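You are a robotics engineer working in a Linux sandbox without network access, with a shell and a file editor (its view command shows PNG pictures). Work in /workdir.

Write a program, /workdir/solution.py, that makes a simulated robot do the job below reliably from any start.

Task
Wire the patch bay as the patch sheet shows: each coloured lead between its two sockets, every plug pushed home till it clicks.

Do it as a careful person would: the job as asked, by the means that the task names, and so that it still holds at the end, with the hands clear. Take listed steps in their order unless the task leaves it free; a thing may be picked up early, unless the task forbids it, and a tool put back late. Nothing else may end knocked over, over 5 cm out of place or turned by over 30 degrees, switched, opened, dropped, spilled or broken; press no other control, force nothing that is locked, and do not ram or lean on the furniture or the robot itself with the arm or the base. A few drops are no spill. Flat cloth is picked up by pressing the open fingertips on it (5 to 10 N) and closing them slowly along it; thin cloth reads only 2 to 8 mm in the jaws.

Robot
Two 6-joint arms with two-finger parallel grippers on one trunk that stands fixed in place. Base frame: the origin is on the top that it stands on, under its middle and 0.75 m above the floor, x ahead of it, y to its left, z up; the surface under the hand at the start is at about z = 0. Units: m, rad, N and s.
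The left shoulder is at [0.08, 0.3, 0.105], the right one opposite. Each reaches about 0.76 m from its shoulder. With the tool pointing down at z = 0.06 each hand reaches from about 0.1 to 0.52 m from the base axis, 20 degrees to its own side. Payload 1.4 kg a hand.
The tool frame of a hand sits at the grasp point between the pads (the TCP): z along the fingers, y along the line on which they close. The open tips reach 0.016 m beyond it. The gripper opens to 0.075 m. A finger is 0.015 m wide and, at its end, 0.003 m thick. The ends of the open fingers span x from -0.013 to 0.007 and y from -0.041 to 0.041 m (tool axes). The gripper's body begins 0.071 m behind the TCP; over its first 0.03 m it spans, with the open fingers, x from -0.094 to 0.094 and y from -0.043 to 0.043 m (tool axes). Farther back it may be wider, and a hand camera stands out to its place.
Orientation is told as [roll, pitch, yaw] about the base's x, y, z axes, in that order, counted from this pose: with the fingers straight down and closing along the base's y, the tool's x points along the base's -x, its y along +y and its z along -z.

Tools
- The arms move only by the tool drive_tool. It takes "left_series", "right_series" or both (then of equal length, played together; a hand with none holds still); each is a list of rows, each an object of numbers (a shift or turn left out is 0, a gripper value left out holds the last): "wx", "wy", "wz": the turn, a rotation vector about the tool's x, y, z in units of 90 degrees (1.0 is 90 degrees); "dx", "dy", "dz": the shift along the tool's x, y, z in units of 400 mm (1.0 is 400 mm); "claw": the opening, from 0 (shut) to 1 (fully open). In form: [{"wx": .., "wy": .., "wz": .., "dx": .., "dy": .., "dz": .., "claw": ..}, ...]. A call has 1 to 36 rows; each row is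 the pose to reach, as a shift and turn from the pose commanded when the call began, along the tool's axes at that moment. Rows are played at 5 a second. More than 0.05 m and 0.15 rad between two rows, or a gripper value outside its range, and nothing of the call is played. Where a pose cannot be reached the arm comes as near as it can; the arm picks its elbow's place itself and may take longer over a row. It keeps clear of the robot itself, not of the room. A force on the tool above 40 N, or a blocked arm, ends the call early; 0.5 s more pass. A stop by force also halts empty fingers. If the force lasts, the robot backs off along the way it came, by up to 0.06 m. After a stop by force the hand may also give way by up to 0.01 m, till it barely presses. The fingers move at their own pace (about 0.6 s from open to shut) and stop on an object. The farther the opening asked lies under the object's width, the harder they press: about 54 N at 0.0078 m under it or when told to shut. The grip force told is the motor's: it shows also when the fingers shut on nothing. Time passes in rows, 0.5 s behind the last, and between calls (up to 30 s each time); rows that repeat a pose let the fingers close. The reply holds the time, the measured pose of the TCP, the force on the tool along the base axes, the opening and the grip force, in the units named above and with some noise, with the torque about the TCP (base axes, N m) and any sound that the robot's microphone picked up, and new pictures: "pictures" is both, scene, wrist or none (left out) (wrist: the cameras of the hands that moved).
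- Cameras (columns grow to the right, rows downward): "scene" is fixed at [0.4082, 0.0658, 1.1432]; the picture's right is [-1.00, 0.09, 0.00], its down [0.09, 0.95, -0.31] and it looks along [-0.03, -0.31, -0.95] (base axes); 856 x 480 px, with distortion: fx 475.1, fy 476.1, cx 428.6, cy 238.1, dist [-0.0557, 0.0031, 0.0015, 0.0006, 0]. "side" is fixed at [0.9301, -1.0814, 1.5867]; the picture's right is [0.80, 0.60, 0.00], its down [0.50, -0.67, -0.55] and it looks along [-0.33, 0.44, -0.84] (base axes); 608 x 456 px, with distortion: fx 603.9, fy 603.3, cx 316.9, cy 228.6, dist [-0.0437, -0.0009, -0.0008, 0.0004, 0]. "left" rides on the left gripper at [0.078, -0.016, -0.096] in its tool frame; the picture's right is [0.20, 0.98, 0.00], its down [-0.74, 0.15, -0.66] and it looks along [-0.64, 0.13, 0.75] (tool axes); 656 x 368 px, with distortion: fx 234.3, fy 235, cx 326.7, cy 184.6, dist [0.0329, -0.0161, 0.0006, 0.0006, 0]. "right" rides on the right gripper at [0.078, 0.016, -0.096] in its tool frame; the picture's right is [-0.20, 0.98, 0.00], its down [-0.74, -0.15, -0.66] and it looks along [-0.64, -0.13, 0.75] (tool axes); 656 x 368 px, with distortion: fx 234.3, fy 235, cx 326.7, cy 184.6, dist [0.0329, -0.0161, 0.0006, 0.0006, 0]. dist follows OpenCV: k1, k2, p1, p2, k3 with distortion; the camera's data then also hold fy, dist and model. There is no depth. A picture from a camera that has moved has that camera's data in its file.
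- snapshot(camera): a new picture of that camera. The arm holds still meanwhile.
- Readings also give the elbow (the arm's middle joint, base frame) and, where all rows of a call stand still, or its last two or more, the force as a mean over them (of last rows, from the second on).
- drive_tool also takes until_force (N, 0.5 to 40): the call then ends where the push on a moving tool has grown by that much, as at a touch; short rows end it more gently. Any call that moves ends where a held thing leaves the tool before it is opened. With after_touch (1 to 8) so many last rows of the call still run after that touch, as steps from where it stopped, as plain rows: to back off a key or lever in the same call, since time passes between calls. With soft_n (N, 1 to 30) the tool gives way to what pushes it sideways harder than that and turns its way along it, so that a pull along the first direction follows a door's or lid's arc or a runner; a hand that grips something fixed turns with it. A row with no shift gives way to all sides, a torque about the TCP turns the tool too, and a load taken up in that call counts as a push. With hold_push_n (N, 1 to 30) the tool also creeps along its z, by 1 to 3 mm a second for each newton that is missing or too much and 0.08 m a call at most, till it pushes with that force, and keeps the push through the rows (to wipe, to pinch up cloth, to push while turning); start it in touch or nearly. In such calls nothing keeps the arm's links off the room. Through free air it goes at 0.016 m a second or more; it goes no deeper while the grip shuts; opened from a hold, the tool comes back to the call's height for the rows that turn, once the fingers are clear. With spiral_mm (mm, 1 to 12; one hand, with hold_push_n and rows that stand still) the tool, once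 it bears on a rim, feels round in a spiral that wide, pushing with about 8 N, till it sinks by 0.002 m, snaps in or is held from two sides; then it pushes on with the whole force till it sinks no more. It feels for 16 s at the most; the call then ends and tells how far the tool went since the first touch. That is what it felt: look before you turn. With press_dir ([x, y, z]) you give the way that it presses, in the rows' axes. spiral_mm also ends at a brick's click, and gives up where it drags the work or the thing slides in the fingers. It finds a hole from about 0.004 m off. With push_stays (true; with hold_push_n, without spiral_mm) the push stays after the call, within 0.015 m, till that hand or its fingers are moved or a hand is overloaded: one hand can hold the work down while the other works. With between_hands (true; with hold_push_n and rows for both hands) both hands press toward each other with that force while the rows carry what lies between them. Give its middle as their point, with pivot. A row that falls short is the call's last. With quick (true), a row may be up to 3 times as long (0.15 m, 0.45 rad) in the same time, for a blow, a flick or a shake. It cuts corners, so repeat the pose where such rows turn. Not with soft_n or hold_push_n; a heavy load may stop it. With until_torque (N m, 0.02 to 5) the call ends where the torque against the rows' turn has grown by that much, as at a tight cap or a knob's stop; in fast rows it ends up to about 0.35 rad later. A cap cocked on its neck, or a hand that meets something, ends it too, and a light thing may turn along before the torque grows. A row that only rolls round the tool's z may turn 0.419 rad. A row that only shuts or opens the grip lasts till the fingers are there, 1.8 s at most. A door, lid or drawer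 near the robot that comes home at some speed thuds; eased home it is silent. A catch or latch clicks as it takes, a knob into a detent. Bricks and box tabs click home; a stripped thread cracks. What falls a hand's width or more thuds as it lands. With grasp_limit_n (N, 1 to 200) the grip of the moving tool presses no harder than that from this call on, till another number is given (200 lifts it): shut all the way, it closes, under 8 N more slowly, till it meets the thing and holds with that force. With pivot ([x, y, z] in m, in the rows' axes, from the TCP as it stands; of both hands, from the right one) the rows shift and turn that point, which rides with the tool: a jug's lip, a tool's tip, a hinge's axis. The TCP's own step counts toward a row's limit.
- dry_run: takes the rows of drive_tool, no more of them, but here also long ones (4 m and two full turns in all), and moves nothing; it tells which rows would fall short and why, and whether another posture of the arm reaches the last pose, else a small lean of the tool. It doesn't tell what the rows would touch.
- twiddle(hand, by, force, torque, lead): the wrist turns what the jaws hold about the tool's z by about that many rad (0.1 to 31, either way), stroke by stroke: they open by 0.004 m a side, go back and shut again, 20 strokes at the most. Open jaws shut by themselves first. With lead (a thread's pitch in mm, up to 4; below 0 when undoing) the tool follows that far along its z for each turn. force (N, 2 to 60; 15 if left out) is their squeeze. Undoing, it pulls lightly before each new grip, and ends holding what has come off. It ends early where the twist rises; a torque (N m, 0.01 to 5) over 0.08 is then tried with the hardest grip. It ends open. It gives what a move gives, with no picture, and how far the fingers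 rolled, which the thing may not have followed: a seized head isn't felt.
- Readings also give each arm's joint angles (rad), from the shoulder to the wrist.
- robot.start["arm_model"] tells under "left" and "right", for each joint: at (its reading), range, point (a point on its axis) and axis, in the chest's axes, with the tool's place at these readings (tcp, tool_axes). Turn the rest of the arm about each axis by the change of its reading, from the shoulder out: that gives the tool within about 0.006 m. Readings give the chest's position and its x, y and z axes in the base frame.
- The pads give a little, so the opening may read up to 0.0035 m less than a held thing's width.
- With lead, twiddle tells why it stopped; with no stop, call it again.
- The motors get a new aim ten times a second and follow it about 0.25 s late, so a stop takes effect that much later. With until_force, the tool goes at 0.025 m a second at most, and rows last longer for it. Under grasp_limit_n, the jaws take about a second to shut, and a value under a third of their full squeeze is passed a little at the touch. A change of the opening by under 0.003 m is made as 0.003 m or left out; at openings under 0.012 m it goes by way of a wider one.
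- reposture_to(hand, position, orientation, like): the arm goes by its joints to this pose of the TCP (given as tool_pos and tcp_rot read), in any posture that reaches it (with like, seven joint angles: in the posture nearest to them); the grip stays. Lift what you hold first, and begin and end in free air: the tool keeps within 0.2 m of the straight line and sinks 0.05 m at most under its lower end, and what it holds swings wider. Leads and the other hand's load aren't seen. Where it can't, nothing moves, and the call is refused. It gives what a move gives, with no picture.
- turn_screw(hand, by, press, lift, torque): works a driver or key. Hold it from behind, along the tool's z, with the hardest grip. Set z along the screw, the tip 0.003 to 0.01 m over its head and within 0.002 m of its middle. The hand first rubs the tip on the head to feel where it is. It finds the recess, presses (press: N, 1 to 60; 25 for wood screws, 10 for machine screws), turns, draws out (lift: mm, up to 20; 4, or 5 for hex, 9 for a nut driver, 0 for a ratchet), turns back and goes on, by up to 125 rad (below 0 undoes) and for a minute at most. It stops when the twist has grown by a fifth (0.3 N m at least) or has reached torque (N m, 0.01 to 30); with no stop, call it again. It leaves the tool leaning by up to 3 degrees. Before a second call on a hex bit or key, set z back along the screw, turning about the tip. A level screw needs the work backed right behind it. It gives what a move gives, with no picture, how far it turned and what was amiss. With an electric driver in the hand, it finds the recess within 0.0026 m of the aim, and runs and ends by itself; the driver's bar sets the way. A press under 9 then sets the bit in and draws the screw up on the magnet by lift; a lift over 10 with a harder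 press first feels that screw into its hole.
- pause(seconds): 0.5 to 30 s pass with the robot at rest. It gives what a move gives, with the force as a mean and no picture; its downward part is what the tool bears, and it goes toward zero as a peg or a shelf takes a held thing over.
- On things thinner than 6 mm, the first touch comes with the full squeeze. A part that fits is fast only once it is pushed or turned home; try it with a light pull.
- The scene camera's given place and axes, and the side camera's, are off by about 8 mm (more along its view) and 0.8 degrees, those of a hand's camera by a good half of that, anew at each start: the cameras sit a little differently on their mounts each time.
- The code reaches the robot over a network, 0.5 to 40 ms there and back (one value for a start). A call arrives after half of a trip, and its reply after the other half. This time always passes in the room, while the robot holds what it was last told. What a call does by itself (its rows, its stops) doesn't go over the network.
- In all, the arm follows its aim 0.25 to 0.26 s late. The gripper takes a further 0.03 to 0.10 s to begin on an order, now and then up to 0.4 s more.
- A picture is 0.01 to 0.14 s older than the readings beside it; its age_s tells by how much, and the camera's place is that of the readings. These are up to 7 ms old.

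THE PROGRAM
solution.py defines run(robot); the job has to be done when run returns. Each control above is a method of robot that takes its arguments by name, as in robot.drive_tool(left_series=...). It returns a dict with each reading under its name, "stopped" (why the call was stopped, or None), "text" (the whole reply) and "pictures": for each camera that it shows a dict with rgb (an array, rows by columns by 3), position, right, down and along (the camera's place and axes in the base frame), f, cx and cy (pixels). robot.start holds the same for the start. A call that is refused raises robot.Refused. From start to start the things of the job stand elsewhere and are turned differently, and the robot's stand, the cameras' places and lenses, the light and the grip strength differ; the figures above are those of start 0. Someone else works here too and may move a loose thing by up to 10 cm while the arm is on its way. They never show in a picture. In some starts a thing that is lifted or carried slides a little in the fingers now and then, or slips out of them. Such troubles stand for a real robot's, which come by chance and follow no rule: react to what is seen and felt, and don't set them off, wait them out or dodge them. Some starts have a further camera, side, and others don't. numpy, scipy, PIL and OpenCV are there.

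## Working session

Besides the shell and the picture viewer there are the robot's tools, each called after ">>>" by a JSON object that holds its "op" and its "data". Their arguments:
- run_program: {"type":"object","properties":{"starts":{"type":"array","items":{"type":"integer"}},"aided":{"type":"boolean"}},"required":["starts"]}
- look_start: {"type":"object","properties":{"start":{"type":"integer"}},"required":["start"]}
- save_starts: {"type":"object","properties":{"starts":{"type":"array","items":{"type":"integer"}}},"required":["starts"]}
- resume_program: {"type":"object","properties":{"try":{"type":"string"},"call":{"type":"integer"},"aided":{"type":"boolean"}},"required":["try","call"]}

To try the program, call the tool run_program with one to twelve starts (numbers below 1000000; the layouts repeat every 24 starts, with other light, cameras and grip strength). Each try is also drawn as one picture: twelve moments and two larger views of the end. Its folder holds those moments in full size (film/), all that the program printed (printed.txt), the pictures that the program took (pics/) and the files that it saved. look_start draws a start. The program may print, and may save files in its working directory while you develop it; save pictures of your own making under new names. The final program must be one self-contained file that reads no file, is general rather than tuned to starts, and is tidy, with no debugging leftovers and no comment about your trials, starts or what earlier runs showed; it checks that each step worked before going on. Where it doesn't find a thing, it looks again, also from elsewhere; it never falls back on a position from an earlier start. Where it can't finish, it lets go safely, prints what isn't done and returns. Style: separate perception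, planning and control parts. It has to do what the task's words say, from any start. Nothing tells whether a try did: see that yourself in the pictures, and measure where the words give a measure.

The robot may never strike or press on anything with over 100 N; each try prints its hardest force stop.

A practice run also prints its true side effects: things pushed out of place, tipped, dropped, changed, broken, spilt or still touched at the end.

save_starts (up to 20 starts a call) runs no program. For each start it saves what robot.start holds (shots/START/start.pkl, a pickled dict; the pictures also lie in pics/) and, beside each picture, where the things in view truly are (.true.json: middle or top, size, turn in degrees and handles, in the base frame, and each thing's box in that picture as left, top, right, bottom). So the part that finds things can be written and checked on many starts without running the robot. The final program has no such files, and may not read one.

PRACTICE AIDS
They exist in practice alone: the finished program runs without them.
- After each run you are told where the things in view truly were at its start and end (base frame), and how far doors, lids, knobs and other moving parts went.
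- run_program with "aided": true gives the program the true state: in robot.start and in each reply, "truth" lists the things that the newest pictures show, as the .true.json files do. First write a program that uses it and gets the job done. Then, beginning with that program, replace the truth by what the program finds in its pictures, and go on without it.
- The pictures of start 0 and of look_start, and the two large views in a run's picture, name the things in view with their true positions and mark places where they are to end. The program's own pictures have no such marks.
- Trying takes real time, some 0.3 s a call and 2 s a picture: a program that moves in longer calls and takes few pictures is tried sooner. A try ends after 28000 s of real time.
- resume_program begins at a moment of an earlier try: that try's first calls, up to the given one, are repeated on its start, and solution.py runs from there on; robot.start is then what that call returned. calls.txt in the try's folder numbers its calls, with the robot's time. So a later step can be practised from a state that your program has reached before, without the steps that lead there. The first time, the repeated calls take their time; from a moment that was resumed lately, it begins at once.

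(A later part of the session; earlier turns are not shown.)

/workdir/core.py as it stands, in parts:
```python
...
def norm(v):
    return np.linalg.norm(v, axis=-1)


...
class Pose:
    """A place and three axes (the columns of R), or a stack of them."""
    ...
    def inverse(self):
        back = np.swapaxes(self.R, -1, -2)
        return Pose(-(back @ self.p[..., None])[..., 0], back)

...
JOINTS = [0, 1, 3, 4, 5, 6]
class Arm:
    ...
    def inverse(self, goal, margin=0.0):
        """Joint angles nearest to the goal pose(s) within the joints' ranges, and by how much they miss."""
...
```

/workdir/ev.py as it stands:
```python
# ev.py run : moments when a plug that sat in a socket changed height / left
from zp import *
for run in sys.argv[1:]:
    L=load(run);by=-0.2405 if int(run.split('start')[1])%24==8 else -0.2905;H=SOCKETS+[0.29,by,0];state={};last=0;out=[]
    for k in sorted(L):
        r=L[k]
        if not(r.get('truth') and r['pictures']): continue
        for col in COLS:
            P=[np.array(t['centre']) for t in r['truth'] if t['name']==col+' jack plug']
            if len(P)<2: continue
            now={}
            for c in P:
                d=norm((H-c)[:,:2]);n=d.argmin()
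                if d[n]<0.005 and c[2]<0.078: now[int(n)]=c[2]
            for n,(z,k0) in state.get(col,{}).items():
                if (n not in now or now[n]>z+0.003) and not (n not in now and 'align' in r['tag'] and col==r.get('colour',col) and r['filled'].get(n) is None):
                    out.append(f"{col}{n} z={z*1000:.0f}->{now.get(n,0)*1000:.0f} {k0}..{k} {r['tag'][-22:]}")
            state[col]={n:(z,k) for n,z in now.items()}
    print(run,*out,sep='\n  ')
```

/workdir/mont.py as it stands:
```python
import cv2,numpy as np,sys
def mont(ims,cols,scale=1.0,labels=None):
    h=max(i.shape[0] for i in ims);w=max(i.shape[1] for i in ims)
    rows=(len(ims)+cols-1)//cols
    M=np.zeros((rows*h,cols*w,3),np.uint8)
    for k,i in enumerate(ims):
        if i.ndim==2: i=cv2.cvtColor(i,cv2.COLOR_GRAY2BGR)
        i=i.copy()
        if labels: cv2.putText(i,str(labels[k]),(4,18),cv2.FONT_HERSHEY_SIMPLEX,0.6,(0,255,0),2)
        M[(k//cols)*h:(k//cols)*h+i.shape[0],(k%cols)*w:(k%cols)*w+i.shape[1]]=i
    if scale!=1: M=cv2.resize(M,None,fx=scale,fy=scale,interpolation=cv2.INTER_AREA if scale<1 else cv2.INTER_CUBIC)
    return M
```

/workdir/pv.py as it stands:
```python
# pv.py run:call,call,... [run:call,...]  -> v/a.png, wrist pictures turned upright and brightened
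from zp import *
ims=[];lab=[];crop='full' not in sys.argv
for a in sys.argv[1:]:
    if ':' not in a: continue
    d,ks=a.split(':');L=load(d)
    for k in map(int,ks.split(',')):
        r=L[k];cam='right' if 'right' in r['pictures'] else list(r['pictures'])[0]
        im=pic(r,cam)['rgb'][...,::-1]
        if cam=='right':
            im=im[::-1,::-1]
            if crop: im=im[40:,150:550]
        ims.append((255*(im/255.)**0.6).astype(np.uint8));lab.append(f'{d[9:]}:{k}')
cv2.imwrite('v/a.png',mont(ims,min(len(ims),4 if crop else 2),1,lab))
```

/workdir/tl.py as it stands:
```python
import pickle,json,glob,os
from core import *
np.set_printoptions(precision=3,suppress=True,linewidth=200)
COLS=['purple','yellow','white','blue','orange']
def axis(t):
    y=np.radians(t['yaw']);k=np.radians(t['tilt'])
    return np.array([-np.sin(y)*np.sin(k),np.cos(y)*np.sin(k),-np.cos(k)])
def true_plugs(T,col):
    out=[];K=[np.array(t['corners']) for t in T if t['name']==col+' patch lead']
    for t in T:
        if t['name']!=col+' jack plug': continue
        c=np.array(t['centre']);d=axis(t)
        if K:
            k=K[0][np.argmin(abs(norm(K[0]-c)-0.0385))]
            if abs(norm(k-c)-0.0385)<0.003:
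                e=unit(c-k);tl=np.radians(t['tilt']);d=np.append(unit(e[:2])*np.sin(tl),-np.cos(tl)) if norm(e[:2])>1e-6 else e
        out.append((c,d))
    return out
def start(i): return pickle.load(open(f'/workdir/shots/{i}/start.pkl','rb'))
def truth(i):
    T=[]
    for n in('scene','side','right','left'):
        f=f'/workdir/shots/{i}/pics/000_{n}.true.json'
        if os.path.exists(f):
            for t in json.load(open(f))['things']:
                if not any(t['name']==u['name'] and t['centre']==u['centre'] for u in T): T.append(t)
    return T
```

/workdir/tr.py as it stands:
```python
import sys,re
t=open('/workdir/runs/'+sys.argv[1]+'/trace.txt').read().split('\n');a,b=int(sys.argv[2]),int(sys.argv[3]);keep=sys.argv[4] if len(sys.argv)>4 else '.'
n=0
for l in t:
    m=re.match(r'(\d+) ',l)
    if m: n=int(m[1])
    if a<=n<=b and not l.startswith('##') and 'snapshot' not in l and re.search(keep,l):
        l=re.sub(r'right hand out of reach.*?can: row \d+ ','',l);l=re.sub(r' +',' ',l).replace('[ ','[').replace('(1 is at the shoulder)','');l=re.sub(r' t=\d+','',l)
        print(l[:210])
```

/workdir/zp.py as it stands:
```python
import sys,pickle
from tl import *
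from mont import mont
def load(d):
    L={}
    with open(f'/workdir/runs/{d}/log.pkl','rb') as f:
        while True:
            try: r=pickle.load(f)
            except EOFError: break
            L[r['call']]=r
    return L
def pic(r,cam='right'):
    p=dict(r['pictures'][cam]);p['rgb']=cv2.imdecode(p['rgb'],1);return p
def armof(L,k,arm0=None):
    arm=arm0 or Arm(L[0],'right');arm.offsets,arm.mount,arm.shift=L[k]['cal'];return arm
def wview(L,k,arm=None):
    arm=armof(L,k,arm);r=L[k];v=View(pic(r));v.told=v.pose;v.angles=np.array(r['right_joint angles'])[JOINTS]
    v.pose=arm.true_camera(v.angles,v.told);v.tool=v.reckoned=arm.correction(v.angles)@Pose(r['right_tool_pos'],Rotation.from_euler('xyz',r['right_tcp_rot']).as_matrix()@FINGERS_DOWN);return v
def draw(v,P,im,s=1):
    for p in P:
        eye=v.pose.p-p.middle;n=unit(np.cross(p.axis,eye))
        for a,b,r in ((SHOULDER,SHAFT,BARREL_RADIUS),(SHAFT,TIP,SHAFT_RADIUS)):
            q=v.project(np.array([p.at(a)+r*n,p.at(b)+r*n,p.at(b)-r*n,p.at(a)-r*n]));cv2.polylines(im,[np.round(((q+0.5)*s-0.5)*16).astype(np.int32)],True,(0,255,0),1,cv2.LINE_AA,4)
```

>>> {"op": "run_program", "data": {"starts": [5,7,8,10], "aided": true}}

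```text
start 5: the program ran to its end; ended at 273 s after 159 calls; force stops 0; side effects: pb orange lead b is still touched; picture: runs/034_start5/film.png
truly, at the start (base frame, m): purple patch lead middle [0.329, -0.576, 0.004]; purple jack plug middle [0.242, -0.63, 0.007], turned 108.0 degrees; purple jack plug middle [0.227, -0.585, 0.007], turned 108.0 degrees; yellow patch lead middle [0.282, -0.45, 0.005]; yellow jack plug middle [0.191, -0.489, 0.007], turned 105.0 degrees; yellow jack plug middle [0.179, -0.443, 0.007], turned 105.0 degrees; white patch lead middle [0.268, -0.108, 0.004]; white jack plug middle [0.166, -0.084, 0.007], turned 57.0 degrees; white jack plug middle [0.193, -0.044, 0.007], turned 57.0 degrees; blue patch lead middle [0.346, 0.04, 0.004]; blue jack plug middle [0.245, 0.027, 0.007], turned 84.0 degrees; blue jack plug middle [0.25, 0.075, 0.007], turned 84.0 degrees; orange patch lead middle [0.45, 0.084, 0.003]; orange jack plug middle [0.35, 0.098, 0.007], turned 69.0 degrees; orange jack plug middle [0.367, 0.143, 0.007], turned 69.0 degrees; burnt valve middle [0.2, 0.48, 0.044], turned 90.0 degrees
truly, at the end (base frame, m): purple patch lead middle [0.329, -0.576, 0.004]; purple jack plug middle [0.242, -0.63, 0.007], turned 108.0 degrees; purple jack plug middle [0.227, -0.585, 0.007], turned 108.0 degrees; yellow patch lead middle [0.288, -0.366, 0.157]; yellow jack plug middle [0.271, -0.355, 0.066], turned 50.0 degrees; yellow jack plug middle [0.309, -0.355, 0.054], turned 28.0 degrees; white patch lead middle [0.268, -0.108, 0.004]; white jack plug middle [0.166, -0.084, 0.007], turned 57.0 degrees; white jack plug middle [0.193, -0.044, 0.007], turned 57.0 degrees; blue patch lead middle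 [0.3, -0.402, 0.157]; blue jack plug middle [0.271, -0.398, 0.066], turned 41.0 degrees; blue jack plug middle [0.309, -0.397, 0.054], turned 23.0 degrees; orange patch lead middle [0.251, -0.372, 0.383]; orange jack plug middle [0.255, -0.358, 0.247], turned 62.0 degrees; orange jack plug middle [0.283, -0.317, 0.368], turned 59.0 degrees; burnt valve middle [0.2, 0.48, 0.044], turned 90.0 degrees
b bl 117s ; b ye 197s ; TROUBLE 159 the orange lead would not stand on the bay
cpu 16

start 7: the program ran to its end; ended at 420 s after 243 calls; force stops 0; side effects: pb white lead a is still touched; pb white lead is still touched; picture: runs/034_start7/film.png
truly, at the start (base frame, m): purple patch lead middle [0.394, -0.646, 0.004]; purple jack plug middle [0.294, -0.627, 0.007], turned 66.0 degrees; purple jack plug middle [0.314, -0.583, 0.007], turned 66.0 degrees; yellow patch lead middle [0.297, -0.539, 0.004]; yellow jack plug middle [0.198, -0.512, 0.007], turned 60.0 degrees; yellow jack plug middle [0.222, -0.471, 0.007], turned 60.0 degrees; white patch lead middle [0.231, -0.197, 0.049]; white jack plug middle [0.171, -0.209, 0.007], turned 83.0 degrees; white jack plug middle [0.177, -0.162, 0.007], turned 83.0 degrees; blue patch lead middle [0.311, 0.051, 0.004]; blue jack plug middle [0.231, -0.013, 0.007], turned 115.0 degrees; blue jack plug middle [0.211, 0.031, 0.007], turned 115.0 degrees; orange patch lead middle [0.381, 0.134, 0.004]; orange jack plug middle [0.28, 0.146, 0.007], turned 70.0 degrees; orange jack plug middle [0.297, 0.191, 0.007], turned 70.0 degrees; burnt valve middle [0.2, 0.48, 0.044], turned 90.0 degrees
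truly, at the end (base frame, m): purple patch lead middle [0.394, -0.646, 0.004]; purple jack plug middle [0.294, -0.627, 0.007], turned 66.0 degrees; purple jack plug middle [0.314, -0.583, 0.007], turned 66.0 degrees; yellow patch lead middle [0.304, -0.358, 0.156]; yellow jack plug middle [0.271, -0.354, 0.065], turned 35.0 degrees; yellow jack plug middle [0.309, -0.354, 0.054], turned 21.0 degrees; white patch lead middle [0.301, -0.268, 0.405]; white jack plug middle [0.29, -0.257, 0.376], turned 140.0 degrees; white jack plug middle [0.322, -0.261, 0.298], turned 60.0 degrees; blue patch lead middle [0.301, -0.403, 0.157]; blue jack plug middle [0.271, -0.398, 0.066], turned 43.0 degrees; blue jack plug middle [0.309, -0.397, 0.054], turned 32.0 degrees; orange patch lead middle [0.301, -0.291, 0.156]; orange jack plug middle [0.271, -0.312, 0.064], turned 42.0 degrees; orange jack plug middle [0.309, -0.268, 0.054], turned 33.0 degrees; burnt valve middle [0.2, 0.48, 0.044], turned 90.0 degrees
b bl 175s ; b ye 260s ; b or 351s ; TROUBLE 243 the white lead would not stand on the bay
cpu 22

start 8: the program ran to its end; ended at 633 s after 454 calls; force stops 0; side effects: none; picture: runs/034_start8/film.png
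truly, at the start (base frame, m): purple patch lead middle [0.423, -0.526, 0.004]; purple jack plug middle [0.334, -0.576, 0.007], turned 106.0 degrees; purple jack plug middle [0.321, -0.53, 0.007], turned 106.0 degrees; yellow patch lead middle [0.382, -0.435, 0.004]; yellow jack plug middle [0.286, -0.469, 0.007], turned 96.0 degrees; yellow jack plug middle [0.281, -0.421, 0.007], turned 96.0 degrees; white patch lead middle [0.275, -0.068, 0.004]; white jack plug middle [0.175, -0.087, 0.007], turned 88.0 degrees; white jack plug middle [0.177, -0.04, 0.007], turned 88.0 degrees; blue patch lead middle [0.367, 0.101, 0.004]; blue jack plug middle [0.281, 0.046, 0.007], turned 108.0 degrees; blue jack plug middle [0.266, 0.092, 0.007], turned 108.0 degrees; orange patch lead middle [0.381, 0.198, 0.004]; orange jack plug middle [0.287, 0.159, 0.007], turned 99.0 degrees; orange jack plug middle [0.279, 0.207, 0.007], turned 99.0 degrees; patch sheet middle [0.102, -0.546, 0.107], turned 89.0 degrees
truly, at the end (base frame, m): purple patch lead middle [0.3, -0.159, 0.151]; purple jack plug middle [0.271, -0.176, 0.054], turned 54.0 degrees; purple jack plug middle [0.309, -0.133, 0.054], turned 57.0 degrees; yellow patch lead middle [0.303, -0.328, 0.149]; yellow jack plug middle [0.271, -0.347, 0.054], turned 22.0 degrees; yellow jack plug middle [0.309, -0.305, 0.054], turned 26.0 degrees; white patch lead middle [0.3, -0.152, 0.15]; white jack plug middle [0.271, -0.133, 0.054], turned 22.0 degrees; white jack plug middle [0.309, -0.175, 0.054], turned 52.0 degrees; blue patch lead middle [0.293, -0.325, 0.134]; blue jack plug middle [0.271, -0.261, 0.054], turned 45.0 degrees; blue jack plug middle [0.309, -0.347, 0.054], turned 28.0 degrees; orange patch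 lead middle [0.296, -0.216, 0.152]; orange jack plug middle [0.271, -0.219, 0.054], turned 65.0 degrees; orange jack plug middle [0.309, -0.218, 0.054], turned 47.0 degrees; patch sheet middle [0.099, -0.561, 0.107], turned 91.0 degrees
b bl 107s ; b ye 188s ; b or 273s ; b wh 372s ; b pu 451s ; p pu 470s ; s wh 508s ; s or 545s ; s bl 591s ; s ye 632s ; home [0, 2, 3, 4, 5, 6, 7, 9, 10, 11]
cpu 33

start 10: the program ran to its end; ended at 638 s after 452 calls; force stops 0; side effects: none; picture: runs/034_start10/film.png
truly, at the start (base frame, m): purple patch lead middle [0.383, -0.62, 0.004]; purple jack plug middle [0.281, -0.622, 0.007], turned 77.0 degrees; purple jack plug middle [0.291, -0.575, 0.007], turned 78.0 degrees; yellow patch lead middle [0.384, -0.521, 0.004]; yellow jack plug middle [0.283, -0.522, 0.007], turned 77.0 degrees; yellow jack plug middle [0.293, -0.476, 0.007], turned 77.0 degrees; white patch lead middle [0.287, -0.116, 0.004]; white jack plug middle [0.186, -0.129, 0.007], turned 85.0 degrees; white jack plug middle [0.191, -0.082, 0.007], turned 84.0 degrees; blue patch lead middle [0.328, 0.054, 0.004]; blue jack plug middle [0.232, 0.022, 0.007], turned 95.0 degrees; blue jack plug middle [0.228, 0.07, 0.007], turned 95.0 degrees; orange patch lead middle [0.383, 0.215, 0.004]; orange jack plug middle [0.311, 0.144, 0.007], turned 121.0 degrees; orange jack plug middle [0.286, 0.185, 0.007], turned 121.0 degrees; burnt valve middle [0.2, 0.48, 0.044], turned 90.0 degrees
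truly, at the end (base frame, m): purple patch lead middle [0.299, -0.209, 0.151]; purple jack plug middle [0.271, -0.226, 0.054], turned 46.0 degrees; purple jack plug middle [0.309, -0.183, 0.054], turned 54.0 degrees; yellow patch lead middle [0.286, -0.359, 0.117]; yellow jack plug middle [0.271, -0.397, 0.054], turned 35.0 degrees; yellow jack plug middle [0.309, -0.355, 0.054], turned 32.0 degrees; white patch lead middle [0.299, -0.202, 0.15]; white jack plug middle [0.271, -0.183, 0.054], turned 17.0 degrees; white jack plug middle [0.309, -0.225, 0.054], turned 52.0 degrees; blue patch lead middle [0.278, -0.353, 0.138]; blue jack plug middle [0.271, -0.311, 0.054], turned 48.0 degrees; blue jack plug middle [0.309, -0.397, 0.054], turned 30.0 degrees; orange patch lead middle [0.294, -0.267, 0.152]; orange jack plug middle [0.271, -0.269, 0.054], turned 64.0 degrees; orange jack plug middle [0.309, -0.268, 0.054], turned 52.0 degrees; patch sheet middle [0.042, -0.567, 0.107], turned 80.0 degrees
b bl 96s ; b ye 176s ; b or 266s ; b wh 356s ; b pu 442s ; p pu 462s ; s wh 504s ; s or 545s ; s bl 598s ; s ye 637s ; home [0, 2, 3, 4, 5, 6, 7, 9, 10, 11]
cpu 32
```

View /workdir/runs/034_start10/film.png

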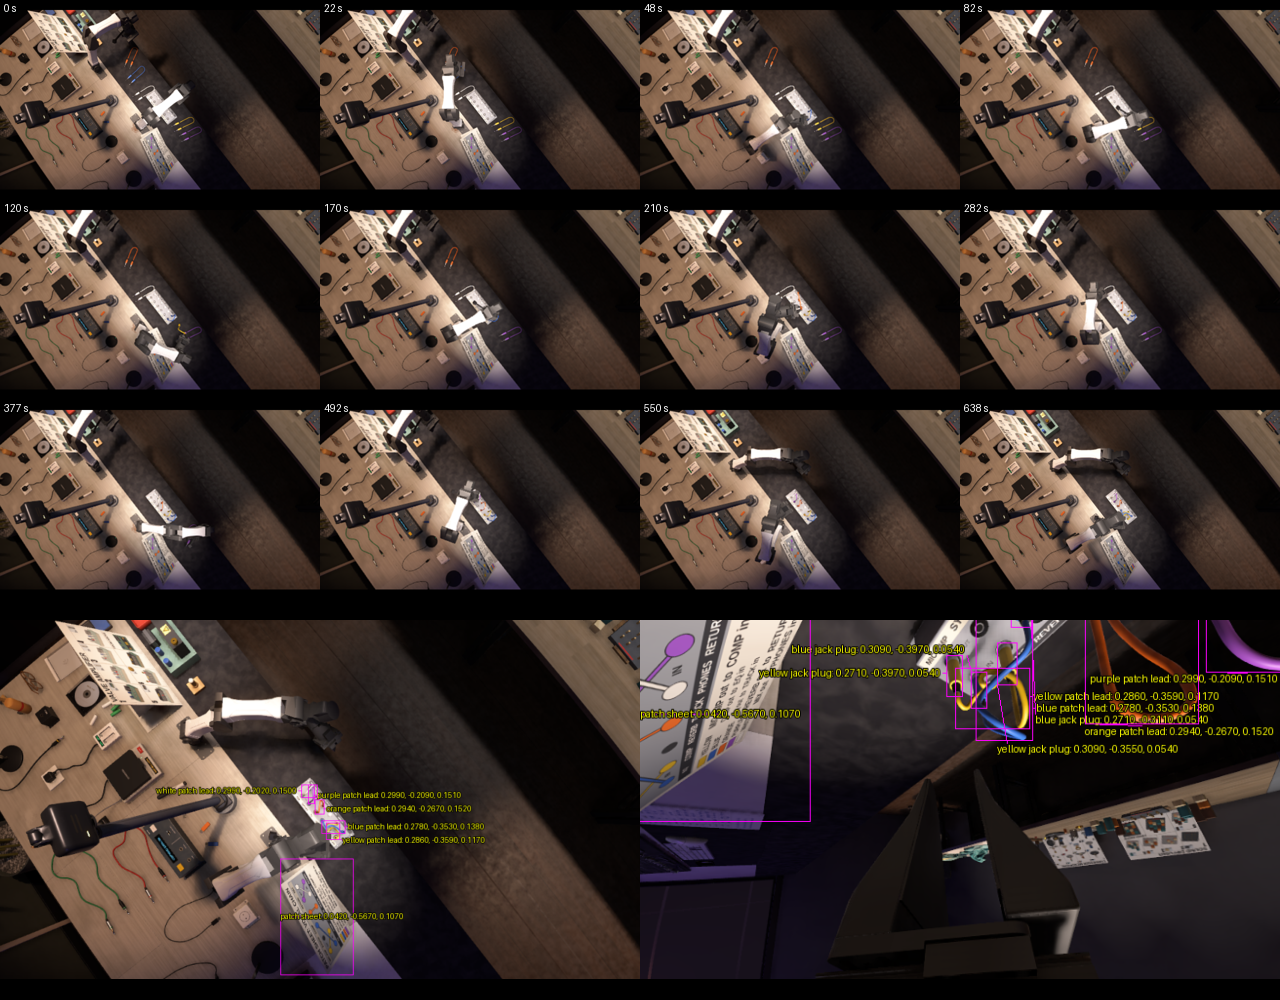

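```bash
cd /workdir; cp -r src src_034; python3 ev.py 034_start8 034_start10 034_start5 034_start7; python3 tr.py 034_start5 128 160 | cut -c1-220 | grep -v lying_plugs
```

```text
034_start8
  blue0 z=66->0 366..368 shift.unplug.draw_out
  yellow1 z=66->0 416..418 shift.unplug.draw_out
034_start10
  blue0 z=66->0 363..365 shift.unplug.draw_out
  yellow1 z=67->0 415..417 shift.unplug.draw_out
034_start5
034_start7
128 take.find_lead p=[354 116 104] 15/20/0 e=[-1 2 -2] w=75.0 
 < find_lead ((P([350.8 96.5 7.2] [-0.94 0.35 0. ] 0.93), P([368.8 141.4 7.2] [-0.93 0.37 0. ] 0.91)), )
129 take.pinch p=[367 94 68] -21/14/1 e=[2 3 1] w=28.2 
130 take.pinch p=[372 100 31] -21/0/2 e=[7 9 3] w=28.2 
131 take.pinch p=[418 91 28] -22/10/4 e=[11 14 0] w=28.2 
132 take.pinch p=[399 64 3] -22/6/0 e=[2 2 0] w=28.2 
133 take.pinch p=[398 62 3] -22/5/-0 e=[0 -1 0] w=2.8 
 < pinch (P([51.3 0.0 4.5] [1. -0. -0.09] 0.00), (P([352.9 99.1 7.2] [-0.93 0.37 0. ] 0.79), -0.0600, -21.4213, 5.0000), 1)
134 take.drag p=[311 36 5] -20/5/-1 e=[-0 -1 -2] w=2.8 
135 take.drag p=[311 36 5] -20/5/-1 e=[-1 -2 -1] w=28.8 
 < drag P([258.4 55.2 7.2] [-0.94 0.34 0. ] 0.00)
136 take.rise p=[311 35 66] -20/5/-1 e=[-0 -2 -4] w=28.8 
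138 take.find_lead p=[357 116 105] 14/21/1 e=[2 1 -0] w=74.7 
139 take.find_lead p=[357 115 105] 14/20/1 e=[2 0 -0] w=74.7 
140 take.find_lead p=[351 123 105] 30/20/-0 e=[0 -2 -1] w=74.7 
141 take.find_lead p=[351 123 105] 30/20/-0 e=[1 -2 -1] w=74.7 
 < find_lead ((P([357.5 146.8 7.2] [-0.47 0.89 0. ] 0.97)), )
142 take.pinch p=[366 134 67] -62/-34/1 e=[1 1 -0] w=28.2 
143 take.pinch p=[364 134 32] -62/-34/1 e=[-0 1 3] w=28.2 
144 take.pinch p=[369 134 8] -66/-34/0 e=[-0 0 3] w=28.2 
145 take.pinch p=[369 135 7] -66/-34/0 e=[-0 1 2] w=12.4 
 < pinch (P([8.9 0.0 20.8] [0.83 0. 0.56] 0.00), (P([362.9 149.0 7.2] [-0.41 0.91 0. ] 0.78), -0.0150, -66.0034, -34.0000), 1)
146 take.lift p=[326 23 79] -29/55/-2 e=[-1 -1 -5] w=12.4 
 held th=56 [9.0 -0.6 21.1] 0.72 tip [324.7 20.9 25.0] lean 2.1 err [-0.4 -1.0 -0.6] tip [-0.7 -2.4 -0.5] 2deg n 0 fix [0.0 0.0 0.0] T:[307 18 32]/34 [326 23 64]/1
147 take.lift p=[335 22 378] -39/66/34 e=[0 -0 -4] w=12.4 
 < lift P([9.0 -0.6 21.1] [0.83 -0.02 0.56] 0.72)
 < take P([9.0 -0.6 21.1] [0.83 -0.02 0.56] 0.72)
148 bring.land p=[286 -304 384] -47/60/17 e=[-2 0 -0] w=12.4 
149 bring.land p=[276 -298 135] -44/55/0 e=[-1 -1 1] w=12.4 
150 bring.land p=[270 -311 113] -44/56/-0 e=[-1 -0 1] w=12.4 
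 held th=56 [8.5 -1.2 20.8] 0.97 tip [270.2 -310.8 59.7] lean 1.1 err [-1.1 -0.5 0.2] tip [-0.3 -0.3 0.2] 1deg n 2 fix [0.3 0.4 0.9] T:[249 -351 82]/20 [271 -311 98]/1
 standing_plugs orange [288 -329 77]/32 0.59 err [16.9 -17.8 -21.2] tip [7.3 -0.7 -15.4] 31deg; [277 -317 84]/8 0.52 err [6.0 -5.8 -14.3] tip [9.2 -1.2 -13.9] 8deg; T:[249 -351 82]/20 [271 -311 98]/1
 < find_standing None
 < land (P([8.5 -1.2 20.8] [0.83 0.02 0.56] 0.97), None)
151 bring p=[280 -317 382] -47/60/15 e=[1 1 -2] w=12.4 
152 bring.land p=[285 -305 383] -47/61/17 e=[-2 -0 -1] w=12.4 
153 bring.land p=[275 -298 135] -44/56/-0 e=[-1 -1 1] w=12.4 
154 bring.land p=[269 -312 111] -44/56/-0 e=[-1 -1 0] w=12.4 
 held th=57 [9.1 -1.1 21.4] 0.93 tip [268.9 -313.4 57.8] lean 0.6 err [0.2 -0.6 0.3] tip [0.4 -0.8 0.3] 0deg n 2 fix [0.6 -0.7 1.3] T:[243 -351 80]/25 [269 -313 96]/1
 standing_plugs orange [290 -335 81]/25 0.66 err [21.5 -21.6 -14.5] tip [16.0 -7.2 -11.0] 24deg; [276 -318 83]/17 0.51 err [7.4 -4.6 -12.6] tip [7.9 6.2 -10.9] 16deg; T:[243 -351 80]/25 [269 -313 96]/1
 < find_standing None
 < land (P([9.1 -1.1 21.4] [0.84 0. 0.55] 0.93), None)
155 bring p=[280 -317 382] -46/61/14 e=[0 1 -3] w=12.4 
156 bring.land p=[286 -304 384] -47/61/17 e=[-1 0 -1] w=12.4 
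157 bring.land p=[275 -297 134] -44/57/-0 e=[-0 -1 -1] w=12.4 
158 bring.land p=[271 -310 113] -44/57/-0 e=[0 0 1] w=12.4 
 held th=56 [8.9 -1.3 21.0] 0.90 tip [271.3 -311.3 59.7] lean 1.3 err [-0.6 -0.4 0.2] tip [0.3 -0.3 0.2] 1deg n 2 fix [0.4 0.2 1.2] T:[244 -349 80]/26 [271 -311 98]/0
 standing_plugs orange [283 -323 80]/23 0.59 err [12.2 -12.2 -18.2] tip [5.7 1.5 -15.0] 23deg; T:[244 -349 80]/26 [271 -311 98]/0
 < find_standing None
 < land (P([8.9 -1.3 21.0] [0.83 0.02 0.56] 0.90), None)
159 bring p=[279 -320 382] -46/60/14 e=[-1 -2 -3] w=12.4 
```

```bash
cd /workdir && python3 tr.py 034_start7 208 236 | cut -c1-200 | grep -v '^ lying_plugs.*T:.*xx' | sed 's/tip \[[^]]*\]//g' | head -70; grep -n "^13[01] " runs/034_start5/trace.txt | cut -c1-250
```

```text
208 press.bear_down p=[307 -267 102] -44/15/-0 e=[18 2 21] w=6.2 
209 press.bear_down p=[306 -267 92] -44/14/-1 e=[24 3 19] w=6.2 heard: snap
210 press.bear_down p=[307 -267 93] -44/14/-1 e=[1 -0 0] w=6.2 
211 press.bear_down p=[307 -267 93] -44/14/-1 e=[1 0 0] w=25.4 
212 press.withdraw p=[265 -227 151] -44/33/-0 e=[0 0 -0] w=25.4 
 < press True
213 finish.leave p=[259 -218 229] -17/30/0 e=[2 2 -1] w=25.4 
214 p=[259 -218 229] -17/30/0 e=[2 2 -1] w=25.4 
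CHECKPOINT 3 call 214
 lying_plugs white [169 -215 7]/90 1.07 err [-2.3 -6.1 0.2]  2deg; [176 -167 7]/90 1.06 err [-1.2 -5.3 0.2]  1deg; T:[171 -209 7]/90 [177 -162 7]/90
216 take.find_lead p=[205 -187 107] 15/0/-0 e=[-0 1 2] w=74.9 
217 take.find_lead p=[205 -187 107] 15/0/-0 e=[-0 1 2] w=74.9 
 lying_plugs white [174 -162 7]/90 1.07 err [-3.1 -0.4 0.2]  3deg; [169 -210 7]/90 0.99 err [-2.2 -1.4 0.2]  0deg; T:[171 -209 7]/90 [177 -162 7]/90
 < find_lead ((P([173.9 -162.4 7.2] [-1. 0.08 0. ] 1.07), P([168.8 -210.4 7.2] [-0.99 0.14 0. ] 0.99)), )
218 take.pinch p=[185 -212 69] -8/1/0 e=[2 1 2] w=28.5 
219 take.pinch p=[186 -212 32] -8/1/0 e=[2 1 3] w=28.5 
 lying_plugs white [172 -217 7]/90 0.84 err [2.3 -2.2 -3.8]  13deg; [159 -218 7]/90 0.60 err [-10.7 -2.7 -3.8]  13deg; T:[170 -215 11]/99 [174 -158 12]/102
220 take.pinch p=[185 -217 6] -2/-3/0 e=[-1 1 4] w=28.5 
221 take.pinch p=[185 -216 6] -1/-3/0 e=[-1 1 3] w=12.9 
 < pinch (P([8.4 -0.0 9.9] [1. -0. 0.06] 0.00), (P([172.3 -217.2 7.2] [-1. 0.02 0. ] 0.84), -0.0150, -1.2686, -3.0000), 1)
222 take.drag p=[157 -158 9] 39/-3/0 e=[0 1 2] w=12.9 
223 take.drag p=[157 -159 8] 40/-3/0 e=[-0 1 2] w=28.9 
 < drag P([147.5 -166.2 7.2] [-0.77 -0.64 -0. ] 0.00)
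224 take.pinch p=[158 -157 32] 39/-34/-0 e=[-1 0 3] w=28.9 
 lying_plugs white [149 -153 7]/90 0.99 err [-2.6 -0.8 0.2]  1deg; T:[152 -152 7]/90 [218 -5 7]/90
225 take.pinch p=[161 -146 13] 34/-35/-0 e=[-2 -1 8] w=28.9 
226 take.pinch p=[160 -146 13] 34/-35/-0 e=[-2 -1 8] w=12.9 
 < pinch (P([6.4 0.0 19.5] [0.82 -0. 0.58] 0.00), (P([149.4 -152.8 7.2] [-0.83 -0.56 0. ] 0.99), -0.0150, 33.7805, -34.0000), 1)
227 take.lift p=[158 -174 81] 0/55/-0 e=[0 1 -1] w=12.9 
 held th=58 [-4.5 0.3 12.9] 0.84  lean 3.9 err [-1.4 -2.3 -0.4]  8deg n 0 fix [0.0 0.0 0.0] T:[160 -171 81]/8 [206 -131 31]/37
228 take.lift p=[179 -144 384] -16/59/41 e=[0 25 14] w=12.9 
 < lift P([-4.5 0.3 12.9] [0.85 -0.01 0.52] 0.84)
 < take P([-4.5 0.3 12.9] [0.85 -0.01 0.52] 0.84)
229 bring.land p=[291 -256 371] -49/62/24 e=[3 5 2] w=12.9 
230 bring.land p=[274 -254 120] -44/59/-0 e=[-0 0 2] w=12.9 
231 bring.land p=[270 -267 97] -45/58/1 e=[1 2 1] w=12.9 
 held th=61 [-4.2 0.2 12.3] 1.04  lean 1.7 err [0.1 -3.0 0.6]  5deg n 4 fix [0.1 -1.1 0.8] T:[270 -265 97]/5 [319 -258 67]/56
 standing_plugs white [284 -235 77]/33 0.73 err [14.5 30.0 -20.0]  31deg; T:[270 -265 97]/5 [319 -258 67]/56
 < find_standing None
 < land (P([-4.2 0.2 12.3] [0.87 -0. 0.49] 1.04), None)
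232 bring p=[288 -266 373] -52/64/25 e=[6 8 3] w=12.9 
233 bring.land p=[293 -256 372] -51/64/24 e=[5 5 2] w=12.9 
234 bring.land p=[275 -255 120] -44/61/-0 e=[-0 0 2] w=12.9 
235 bring.land p=[269 -268 96] -45/61/1 e=[-0 2 1] w=12.9 
 held th=61 [-4.1 0.4 12.2] 0.99  lean 0.6 err [1.9 -3.2 0.4]  1deg n 2 fix [1.4 -1.7 1.0] T:[269 -266 97]/2 [319 -258 68]/55
 standing_plugs white [272 -225 78]/33 0.76 err [2.9 41.2 -19.1]  32deg; [282 -233 75]/35 0.73 err [13.2 32.8 -21.9]  34deg; T:[269 -266 97]/2 [319 -258 68]/5
 < find_standing None
 < land (P([-4.1 0.4 12.2] [0.87 0.01 0.49] 0.99), None)
236 bring p=[288 -269 373] -52/64/25 e=[5 7 2] w=12.9 
216:130 take.pinch t=206 p=[372 100 31] -21/0/2 e=[7 9 3] w=28.2 
218:131 take.pinch t=208 p=[418 91 28] -22/10/4 e=[11 14 0] w=28.2 
```

```bash
cd /workdir && python3 pv.py 034_start7:217,219,224,227,231 034_start5:128,130,131,139,141,146 full; python3 - <<'E'
import cv2
a=cv2.imread('/workdir/v/a.png');h,w=a.shape[:2];n=h//368
t=[a[i*368:(i+1)*368,j*656:(j+1)*656] for i in range(n) for j in range(2)][:12]
import numpy as np
cv2.imwrite('/workdir/v/a.png',cv2.resize(np.vstack([np.hstack(t[i:i+3]) for i in range(0,12,3)]),None,fx=0.8,fy=0.8,interpolation=cv2.INTER_AREA))
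E
```

```text
(no output)
```

View /workdir/v/a.png

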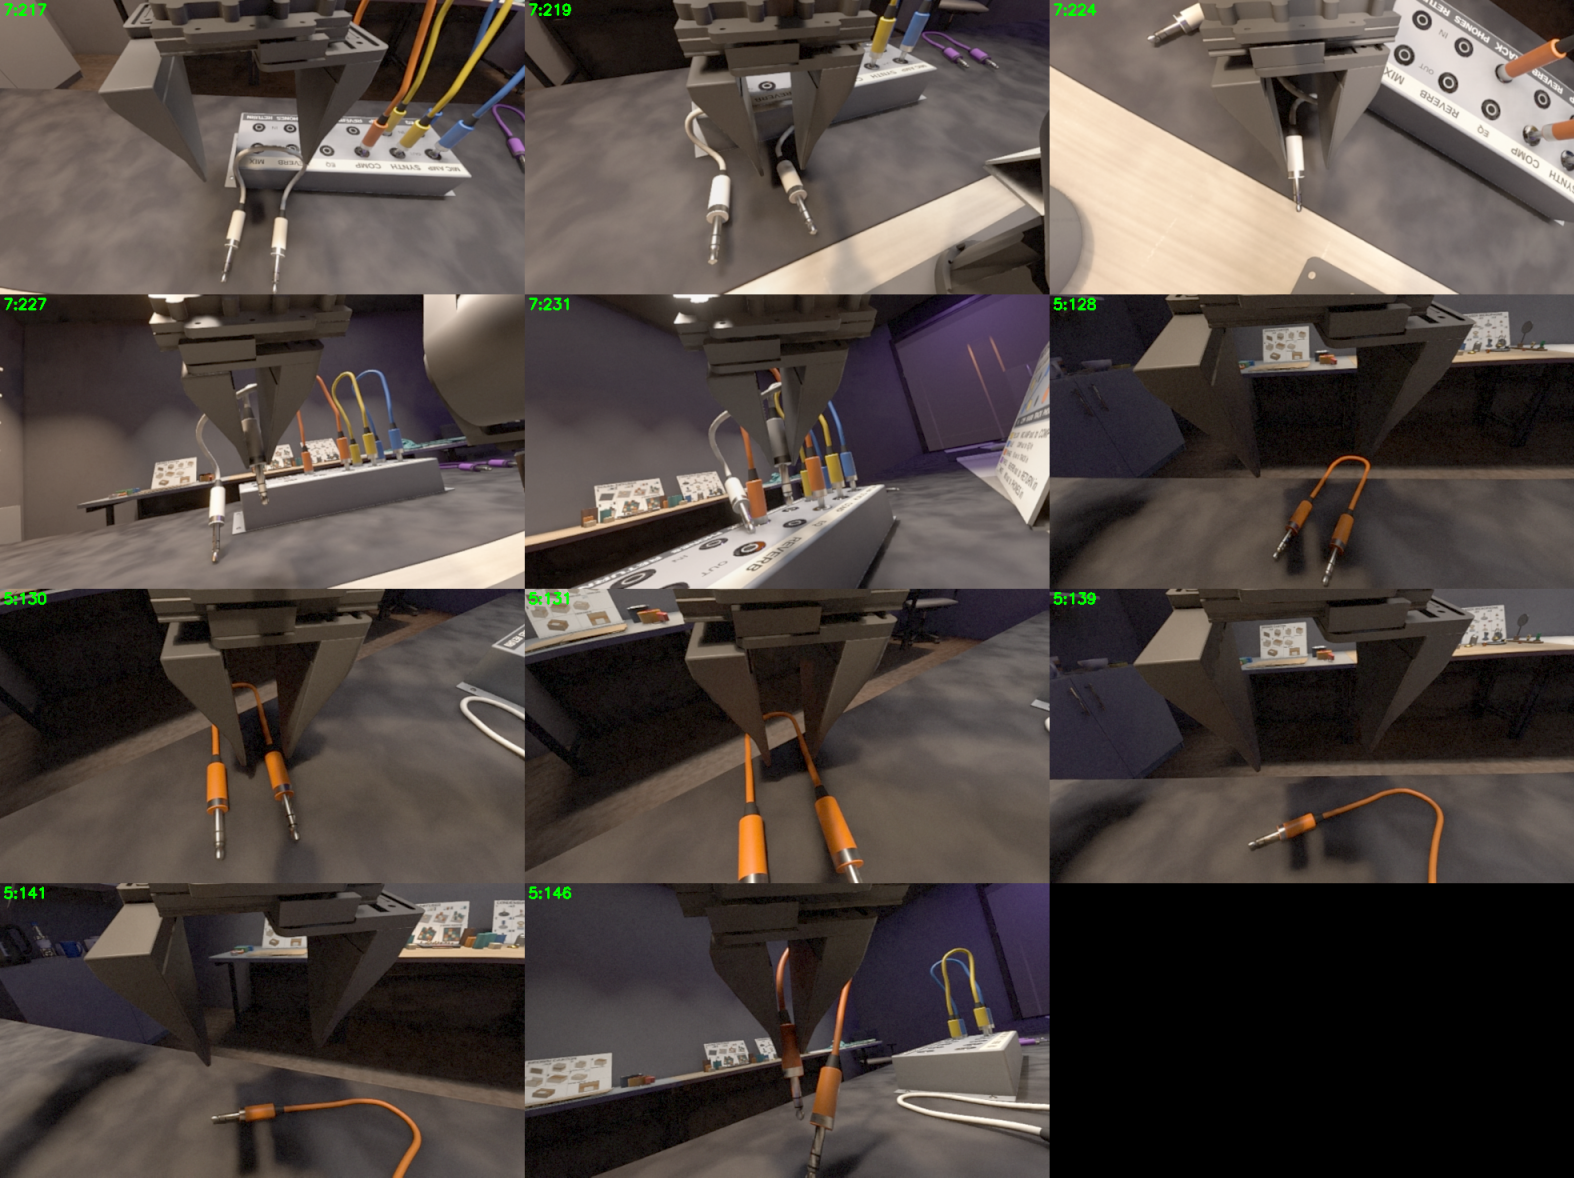

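```bash
cd /workdir && python3 - <<'E'
from zp import *
L=load('034_start5');arm=armof(L,130);print('offsets',np.degrees(arm.offsets).round(1))
for k in (129,130,131,132):
    r=L[k];q=np.array(r['right_joint angles'])[JOINTS];c=Pose(*r['command']);qc,m=arm.inverse(c)
    print(k,np.degrees(q).round(1),'cmd',np.degrees(qc).round(1))
import glob
for run in sorted(glob.glob('runs/03[014]_start*')):
    L=load(run[5:]);arm=armof(L,20);Q=np.array([np.array(r['right_joint angles'])[JOINTS] for r in L.values() if 'right_joint angles' in r])
    print(run[5:],np.degrees(arm.offsets[3:]).round(1),'max q4 %.1f min %.1f'%(np.degrees(Q[:,3].max()),np.degrees(Q[:,3].min())),'q5',np.degrees([Q[:,4].min(),Q[:,4].max()]).round(1),'q6',np.degrees([Q[:,5].min(),Q[:,5].max()]).round(1))
E
```

```text
offsets [-0.  -1.1  0.1  2.7  1.2 -1.9]
129 [ 53.7  53.2  34.7  83.3 102.5  75.4] cmd [ 53.5  53.4  34.5  84.4 102.3  75.7]
130 [48.5 59.5 32.2 81.9 88.3 71.4] cmd [48.3 60.  32.  84.6 87.8 70.9]
131 [46.8 62.1 27.2 79.6 96.3 69.7] cmd [46.7 62.5 26.  84.6 96.2 69.3]
132 [45.4 55.2 46.1 72.6 93.9 68.8] cmd [45.2 54.8 47.1 72.3 93.4 68.5]
030_start0 [-1.  -0.3 -2.2] max q4 88.2 min 5.7 q5 [ 30.6 157.4] q6 [-112.9  116.9]
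030_start14 [-4.  -2.1 -1.1] max q4 88.1 min 9.8 q5 [ 58.3 154.7] q6 [-117.3  112.2]
030_start6 [-0.3 -0.7  1.6] max q4 88.2 min 21.1 q5 [ 24.  157.5] q6 [-108.3  116.5]
030_start9 [ 0.1  0.1 -2.5] max q4 88.6 min 24.0 q5 [ 24.4 161. ] q6 [-106.7  117.2]
031_start1 [ 1.8 -2.5 -1.4] max q4 86.5 min 5.9 q5 [ 25.8 158.9] q6 [-98.4 116.8]
031_start2 [ 0.4  2.8 -3.7] max q4 88.0 min 8.5 q5 [ 22.5 158.2] q6 [-97. 117.]
031_start3 [-2.5 -1.8  1.4] max q4 88.4 min 21.9 q5 [ 26.6 157.2] q6 [-102.5  112.8]
031_start4 [ 0.2 -0.1 -2.6] max q4 88.5 min 21.6 q5 [ 27.  157.4] q6 [-99.3 117.2]
034_start10 [-0.8 -1.5 -1.8] max q4 88.8 min 23.3 q5 [ 25.7 158.4] q6 [-98.6 117.2]
034_start5 [ 2.7  1.2 -1.9] max q4 85.6 min 19.1 q5 [ 55.8 153.8] q6 [-54.9 112.6]
034_start7 [-3.5 -2.3  0.5] max q4 88.5 min 19.0 q5 [ 58.4 155.7] q6 [-46.9 110.5]
034_start8 [-1.   0.  -2.9] max q4 87.8 min 15.0 q5 [ 23.5 156.6] q6 [-97.4 117. ]
```

```bash
cd /workdir && python3 - <<'E'
from zp import *
import glob
for run in sorted(glob.glob('runs/03[4]_start*')):
    L=load(run[5:]);arm=armof(L,20)
    for k,r in L.items():
        if 'command' not in r or r['side']!='right' or any(t in r['tag'] for t in ('push_in','bear_down')): continue
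        c=Pose(*r['command']);e=np.array(r['right_tool_pos'])-c.p
        if norm(e)>0.0075:
            q=np.array(r['right_joint angles'])[JOINTS];qc,m=arm.inverse(c)
            print(run[9:],k,r['tag'][-18:],(e*1000).round(),np.degrees(q).round(),np.degrees(q-qc).round(1),r['right_force'],r['right_wrist_torque'])
print(L[131]['text'] if 0 else load('034_start5')[131]['text'][-500:])
E
```

```text
start10 180 bring.take.pinch [-2. -0. 10.] [ 43.   2. 127.  54.  90.  40.] [ 0.4 -1.6 -0.9  2.3  0.1  0.5] [-2.2, -0.3, 8.5] [-0.17, -0.48, -0.06]
start10 181 bring.take.pinch [-2. -0.  8.] [ 43.   2. 127.  53.  90.  40.] [ 0.4 -1.6 -0.5  1.8  0.1  0.5] [-0.9, -0.5, 6.4] [-0.01, 0.09, -0.03]
start10 434 sh.press.take_boot [11. -3. 10.] [-24. -15. 117.  60.  95.  18.] [-0.1 -0.6 -1.4 -1.3 -0.5  0.1] [-0.8, -1.1, 3.7] [0.05, -0.07, 0.04]
start10 436 sh.press.take_boot [18. -4.  9.] [-24. -17. 121.  57.  95.  17.] [ 0.4 -0.5 -1.2 -2.9 -0.7  0.7] [1.7, 0.0, 4.4] [0.04, -0.09, 0.01]
start10 438 sh.press.take_boot [14. -4.  7.] [-24. -17. 122.  57.  95.  17.] [ 0.3 -0.6 -0.7 -2.8 -0.3  0.1] [1.8, 0.0, 5.1] [0.04, -0.05, 0.04]
start10 440 sh.press.take_boot [14. -4.  7.] [-24. -17. 122.  57.  95.  17.] [ 0.2 -0.7 -0.6 -2.8 -0.5  0.1] [1.7, -1.0, 4.6] [0.04, -0.06, 0.0]
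start5 130 bring.take.pinch [7. 9. 3.] [48. 59. 32. 82. 88. 71.] [ 0.2 -0.5  0.2 -2.7  0.5  0.5] [-2.6, -3.1, -1.6] [0.08, -0.09, 0.01]
start5 131 bring.take.pinch [11. 14.  0.] [47. 62. 27. 80. 96. 70.] [ 0.1 -0.4  1.2 -5.   0.1  0.3] [-3.0, -3.4, -2.0] [0.17, -0.13, 0.0]
start7 163 bring.take.pinch [ 0.  4. -7.] [ 63.  54.  36.  86. 109.  81.] [ 0.1  0.8 -0.1 -0.9 -0.2 -0. ] [1.4, 0.0, -1.0] [0.0, -0.02, 0.04]
start7 225 bring.take.pinch [-2. -1.  8.] [ 47.  31. 105.  82.  85.  10.] [ 0.1 -0.5 -0.6  1.9 -0.   0. ] [0.3, -1.2, 2.4] [0.07, -0.14, 0.02]
start7 226 bring.take.pinch [-2. -1.  8.] [ 47.  31. 105.  82.  85.  10.] [ 0.1 -0.4 -0.4  2.  -0.   0.1] [0.0, -1.1, 2.7] [0.06, -0.12, 0.01]
start7 228 bring.take.lift [ 0. 25. 14.] [ 83. -34.  83.  79. 139.  48.] [-0.5  0.3  0.  -7.7 -2.  -1. ] [2.2, 0.9, -3.2] [0.36, -0.03, 0.03]
start7 232 bring [6. 8. 3.] [ 43. -22.  79.  85. 150.  55.] [ 0.   0.6 -0.5 -1.9 -0.7  0.7] [1.8, -2.2, -2.6] [0.16, -0.1, 0.06]
start7 236 bring [5. 7. 2.] [ 42. -22.  79.  85. 150.  54.] [ 0.2  0.2  0.  -2.1 -0.4  0.7] [1.8, -0.8, 0.9] [0.14, -0.04, 0.08]
start7 237 bring.land [6. 8. 3.] [ 45. -20.  78.  85. 151.  56.] [ 0.   0.5 -0.5 -2.2 -0.6  0.6] [2.3, -2.5, -1.3] [0.14, -0.11, 0.01]
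start7 243 bring [ 9. 10.  5.] [ 45. -22.  81.  83. 155.  56.] [-0.3  0.6 -0.5 -3.8 -0.6  0.4] [1.9, -1.2, -3.8] [0.21, -0.22, -0.03]
start8 413 nplug.take_upright [-6. -1. -6.] [ 21. -47. 153.  36. 125.  36.] [-0.2 -0.3  0.4  1.7 -1.  -0. ] [-3.1, 0.8, 0.0] [0.01, -0.1, 0.05]
start8 417 ft.unplug.draw_out [-4. -1. -6.] [ 21. -47. 147.  43. 124.  35.] [-0.4 -0.1  0.7  0.7 -0.9 -0.2] [-0.7, 0.7, -2.0] [-0.01, 0.01, 0.02]

left_elbow: [0.12, 0.3209, 0.3652]
right_tool_pos: [0.4054, 0.1019, 0.0499]
right_tcp_rot: [0.147, -0.168, -0.422]
right_force: [-3.0, -3.4, -2.0]
right_wrist_torque: [0.17, -0.13, 0.0]
right_width: 0.0282
right_grasp_force: 0.1
right_joint angles: [0.817, 1.084, 0.0, 0.475, 1.389, 1.681, 1.216]
right_elbow: [0.2331, -0.115, 0.2289]
right joints allow a turn about the tool's z of: [0.698, 0.0]
chest position: [-0.0001, -0.0, 0.105]
chest axes: [[1.0, 0.0, 0.0], [0.0, 1.0, 0.0], [0.0, 0.0, 1.0]]
```

```bash
cd /workdir && cat > t33.py <<'E'
from zp import *
import glob,re
D=[]
for run in sorted(glob.glob('runs/03[014]_start*')):
    L=load(run[5:]);arm=armof(L,20)
    for k,r in L.items():
        m=re.search(r"right joints allow a turn about the tool's z of: \[(.*?), (.*?)\]",r.get('text',''))
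        if m and r.get('side')=='right':
            q=np.degrees(np.array(r['right_joint angles'])[JOINTS]);D.append([*q,np.degrees(float(m[1])),np.degrees(float(m[2]))])
D=np.array(D);np.save('v/allow.npy',D);print(len(D),D[:,6].max(),D[:,7].min(),D[:,7].max(),D[:,6].min())
im=np.full((700,1000,3),255,np.uint8)
for d in D:
    x=lambda a:int(500+a*4);y=int(680-(d[3]-40)*13)
    cv2.circle(im,(x(d[5]),y),1,(150,150,150),-1)
    for lim in (d[5]+abs(d[6]),d[5]-abs(d[7])),:
        pass
    for e in (d[5]-abs(d[6]),d[5]+abs(d[7])):
        c=(0,0,255) if d[4]>110 else (255,0,0) if d[4]<70 else (0,160,0)
        cv2.circle(im,(x(e),y),2,c,-1)
for a in range(-120,121,30): cv2.putText(im,str(a),(500+a*4-10,695),0,0.45,(0,0,0))
for a in range(40,91,10): cv2.putText(im,str(a),(0,680-(a-40)*13),0,0.45,(0,0,0))
cv2.imwrite('v/a.png',im);print(D[::len(D)//14].round())
E
python3 t33.py
```

```text
3876 240.01202038030186 -249.9814860155782 0.0 0.0
[[ -50.   35.   54.   85.   87.  -50.   20.  -60.]
 [  50.    4.  117.   69.  144.  100.   10. -230.]
 [ -39.   42.   84.   81.  112.  -36.  160.  -80.]
 [ -50.   35.   53.   87.   86.  -50.   10.  -60.]
 [  26.   -1.  110.   67.  104.   72.   40. -200.]
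 [  57.   -9.  131.   70.  149.  110.    0. -240.]
 [  25.   53.   57.   85.   77.   35.   80. -160.]
 [   3.  -23.  139.   36.  138.   50.   70. -180.]
 [  59.    2.  118.   81.  145.  111.    0. -240.]
 [  46.   -9.  128.   61.  148.   93.   20. -230.]
 [  18.  -46.  153.   37.  139.   47.   70.  -30.]
 [  24.  -50.  149.   41.  132.   39.   80.  -20.]
 [   2.  -21.  134.   41.  137.   51.   60. -190.]
 [  71.   49.   37.   75.  115.   55.   60.  -20.]
 [ -12.  -17.  120.   63.   97.   32.   90. -160.]]
```

```bash
cd /workdir && python3 - <<'E'
import numpy as np,cv2
D=np.load('v/allow.npy');im=np.full((560,1000,3),255,np.uint8)
x=lambda a:int(500+a*4)
for d in D:
    y=int(540-(d[3]-40)*10)
    cv2.circle(im,(x(d[5]),y),1,(150,150,150),-1)
    for e,c in ((d[5]+d[6],(0,0,255)),(d[5]+d[7],(255,0,0))):
        if abs(e)<107: cv2.circle(im,(x(e),y),2,c if d[1]>-30 else (0,170,0),-1)
for a in range(-120,121,30): cv2.putText(im,str(a),(x(a)-10,555),0,0.45,(0,0,0))
for a in range(40,91,10): cv2.putText(im,str(a),(0,540-(a-40)*10),0,0.45,(0,0,0))
cv2.imwrite('v/a.png',im)
S=D[(D[:,1]>-30)&(((D[:,5]+D[:,6])<105)|((D[:,5]+D[:,7])>-105))];S=S[np.argsort(S[:,3])];print(len(S));print(np.c_[S[:,:6],S[:,5]+S[:,6],S[:,5]+S[:,7]][::max(1,len(S)//28)].round().astype(int))
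E
```

```text
368
[[  90  -25  142   48  145   70  110  -10]
 [  45  -30  143   66  148   90  110   40]
 [  31   45   64   74   58   92  112   22]
 [  71   28   26   76  150   63  113   63]
 [  88   30   25   77  157   70  110   70]
 [  62   64   29   78  100   56  116   46]
 [ -69   32   22   80   27  -54  -54 -114]
 [ -65   32   19   82   31  -52  -52 -112]
 [  81   37   73   83  146  110  110   60]
 [ -76   47   54   84   37  -98  -78 -108]
 [  25  -25   72   84  135   44  114   14]
 [  55   34   61   84   92   57  117    7]
 [ -40   57   38   85   90  -61  -51 -111]
 [  42  -22   79   85  150   54  114   34]
 [  35  -20   96   85  115   58  118  -92]
 [  57   63   39   85   68   72  112   62]
 [  30  -24   71   85  137   48  118   18]
 [  58  -18   94   85  116   52  112  -78]
 [  47   57   55   86   63   63  113   53]
 [  71  -20   66   86  123   27  117  -23]
 [  52  -22  101   86  130   68  108  -52]
 [  83   19   39   86  158   67  117   57]
 [  35  -17   97   87  128   75  115  -65]
 [  49  -22  101   87  127   82  112  -38]
 [  41  -19   72   87  144   56  116   36]
 [  52  -18   72   87  149   63  113   43]
 [  50  -18   71   87  144   63  113   43]
 [  32  -21   72   88  142   49  119   39]
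 [  64   16   41   89  157   70  110   60]]
```

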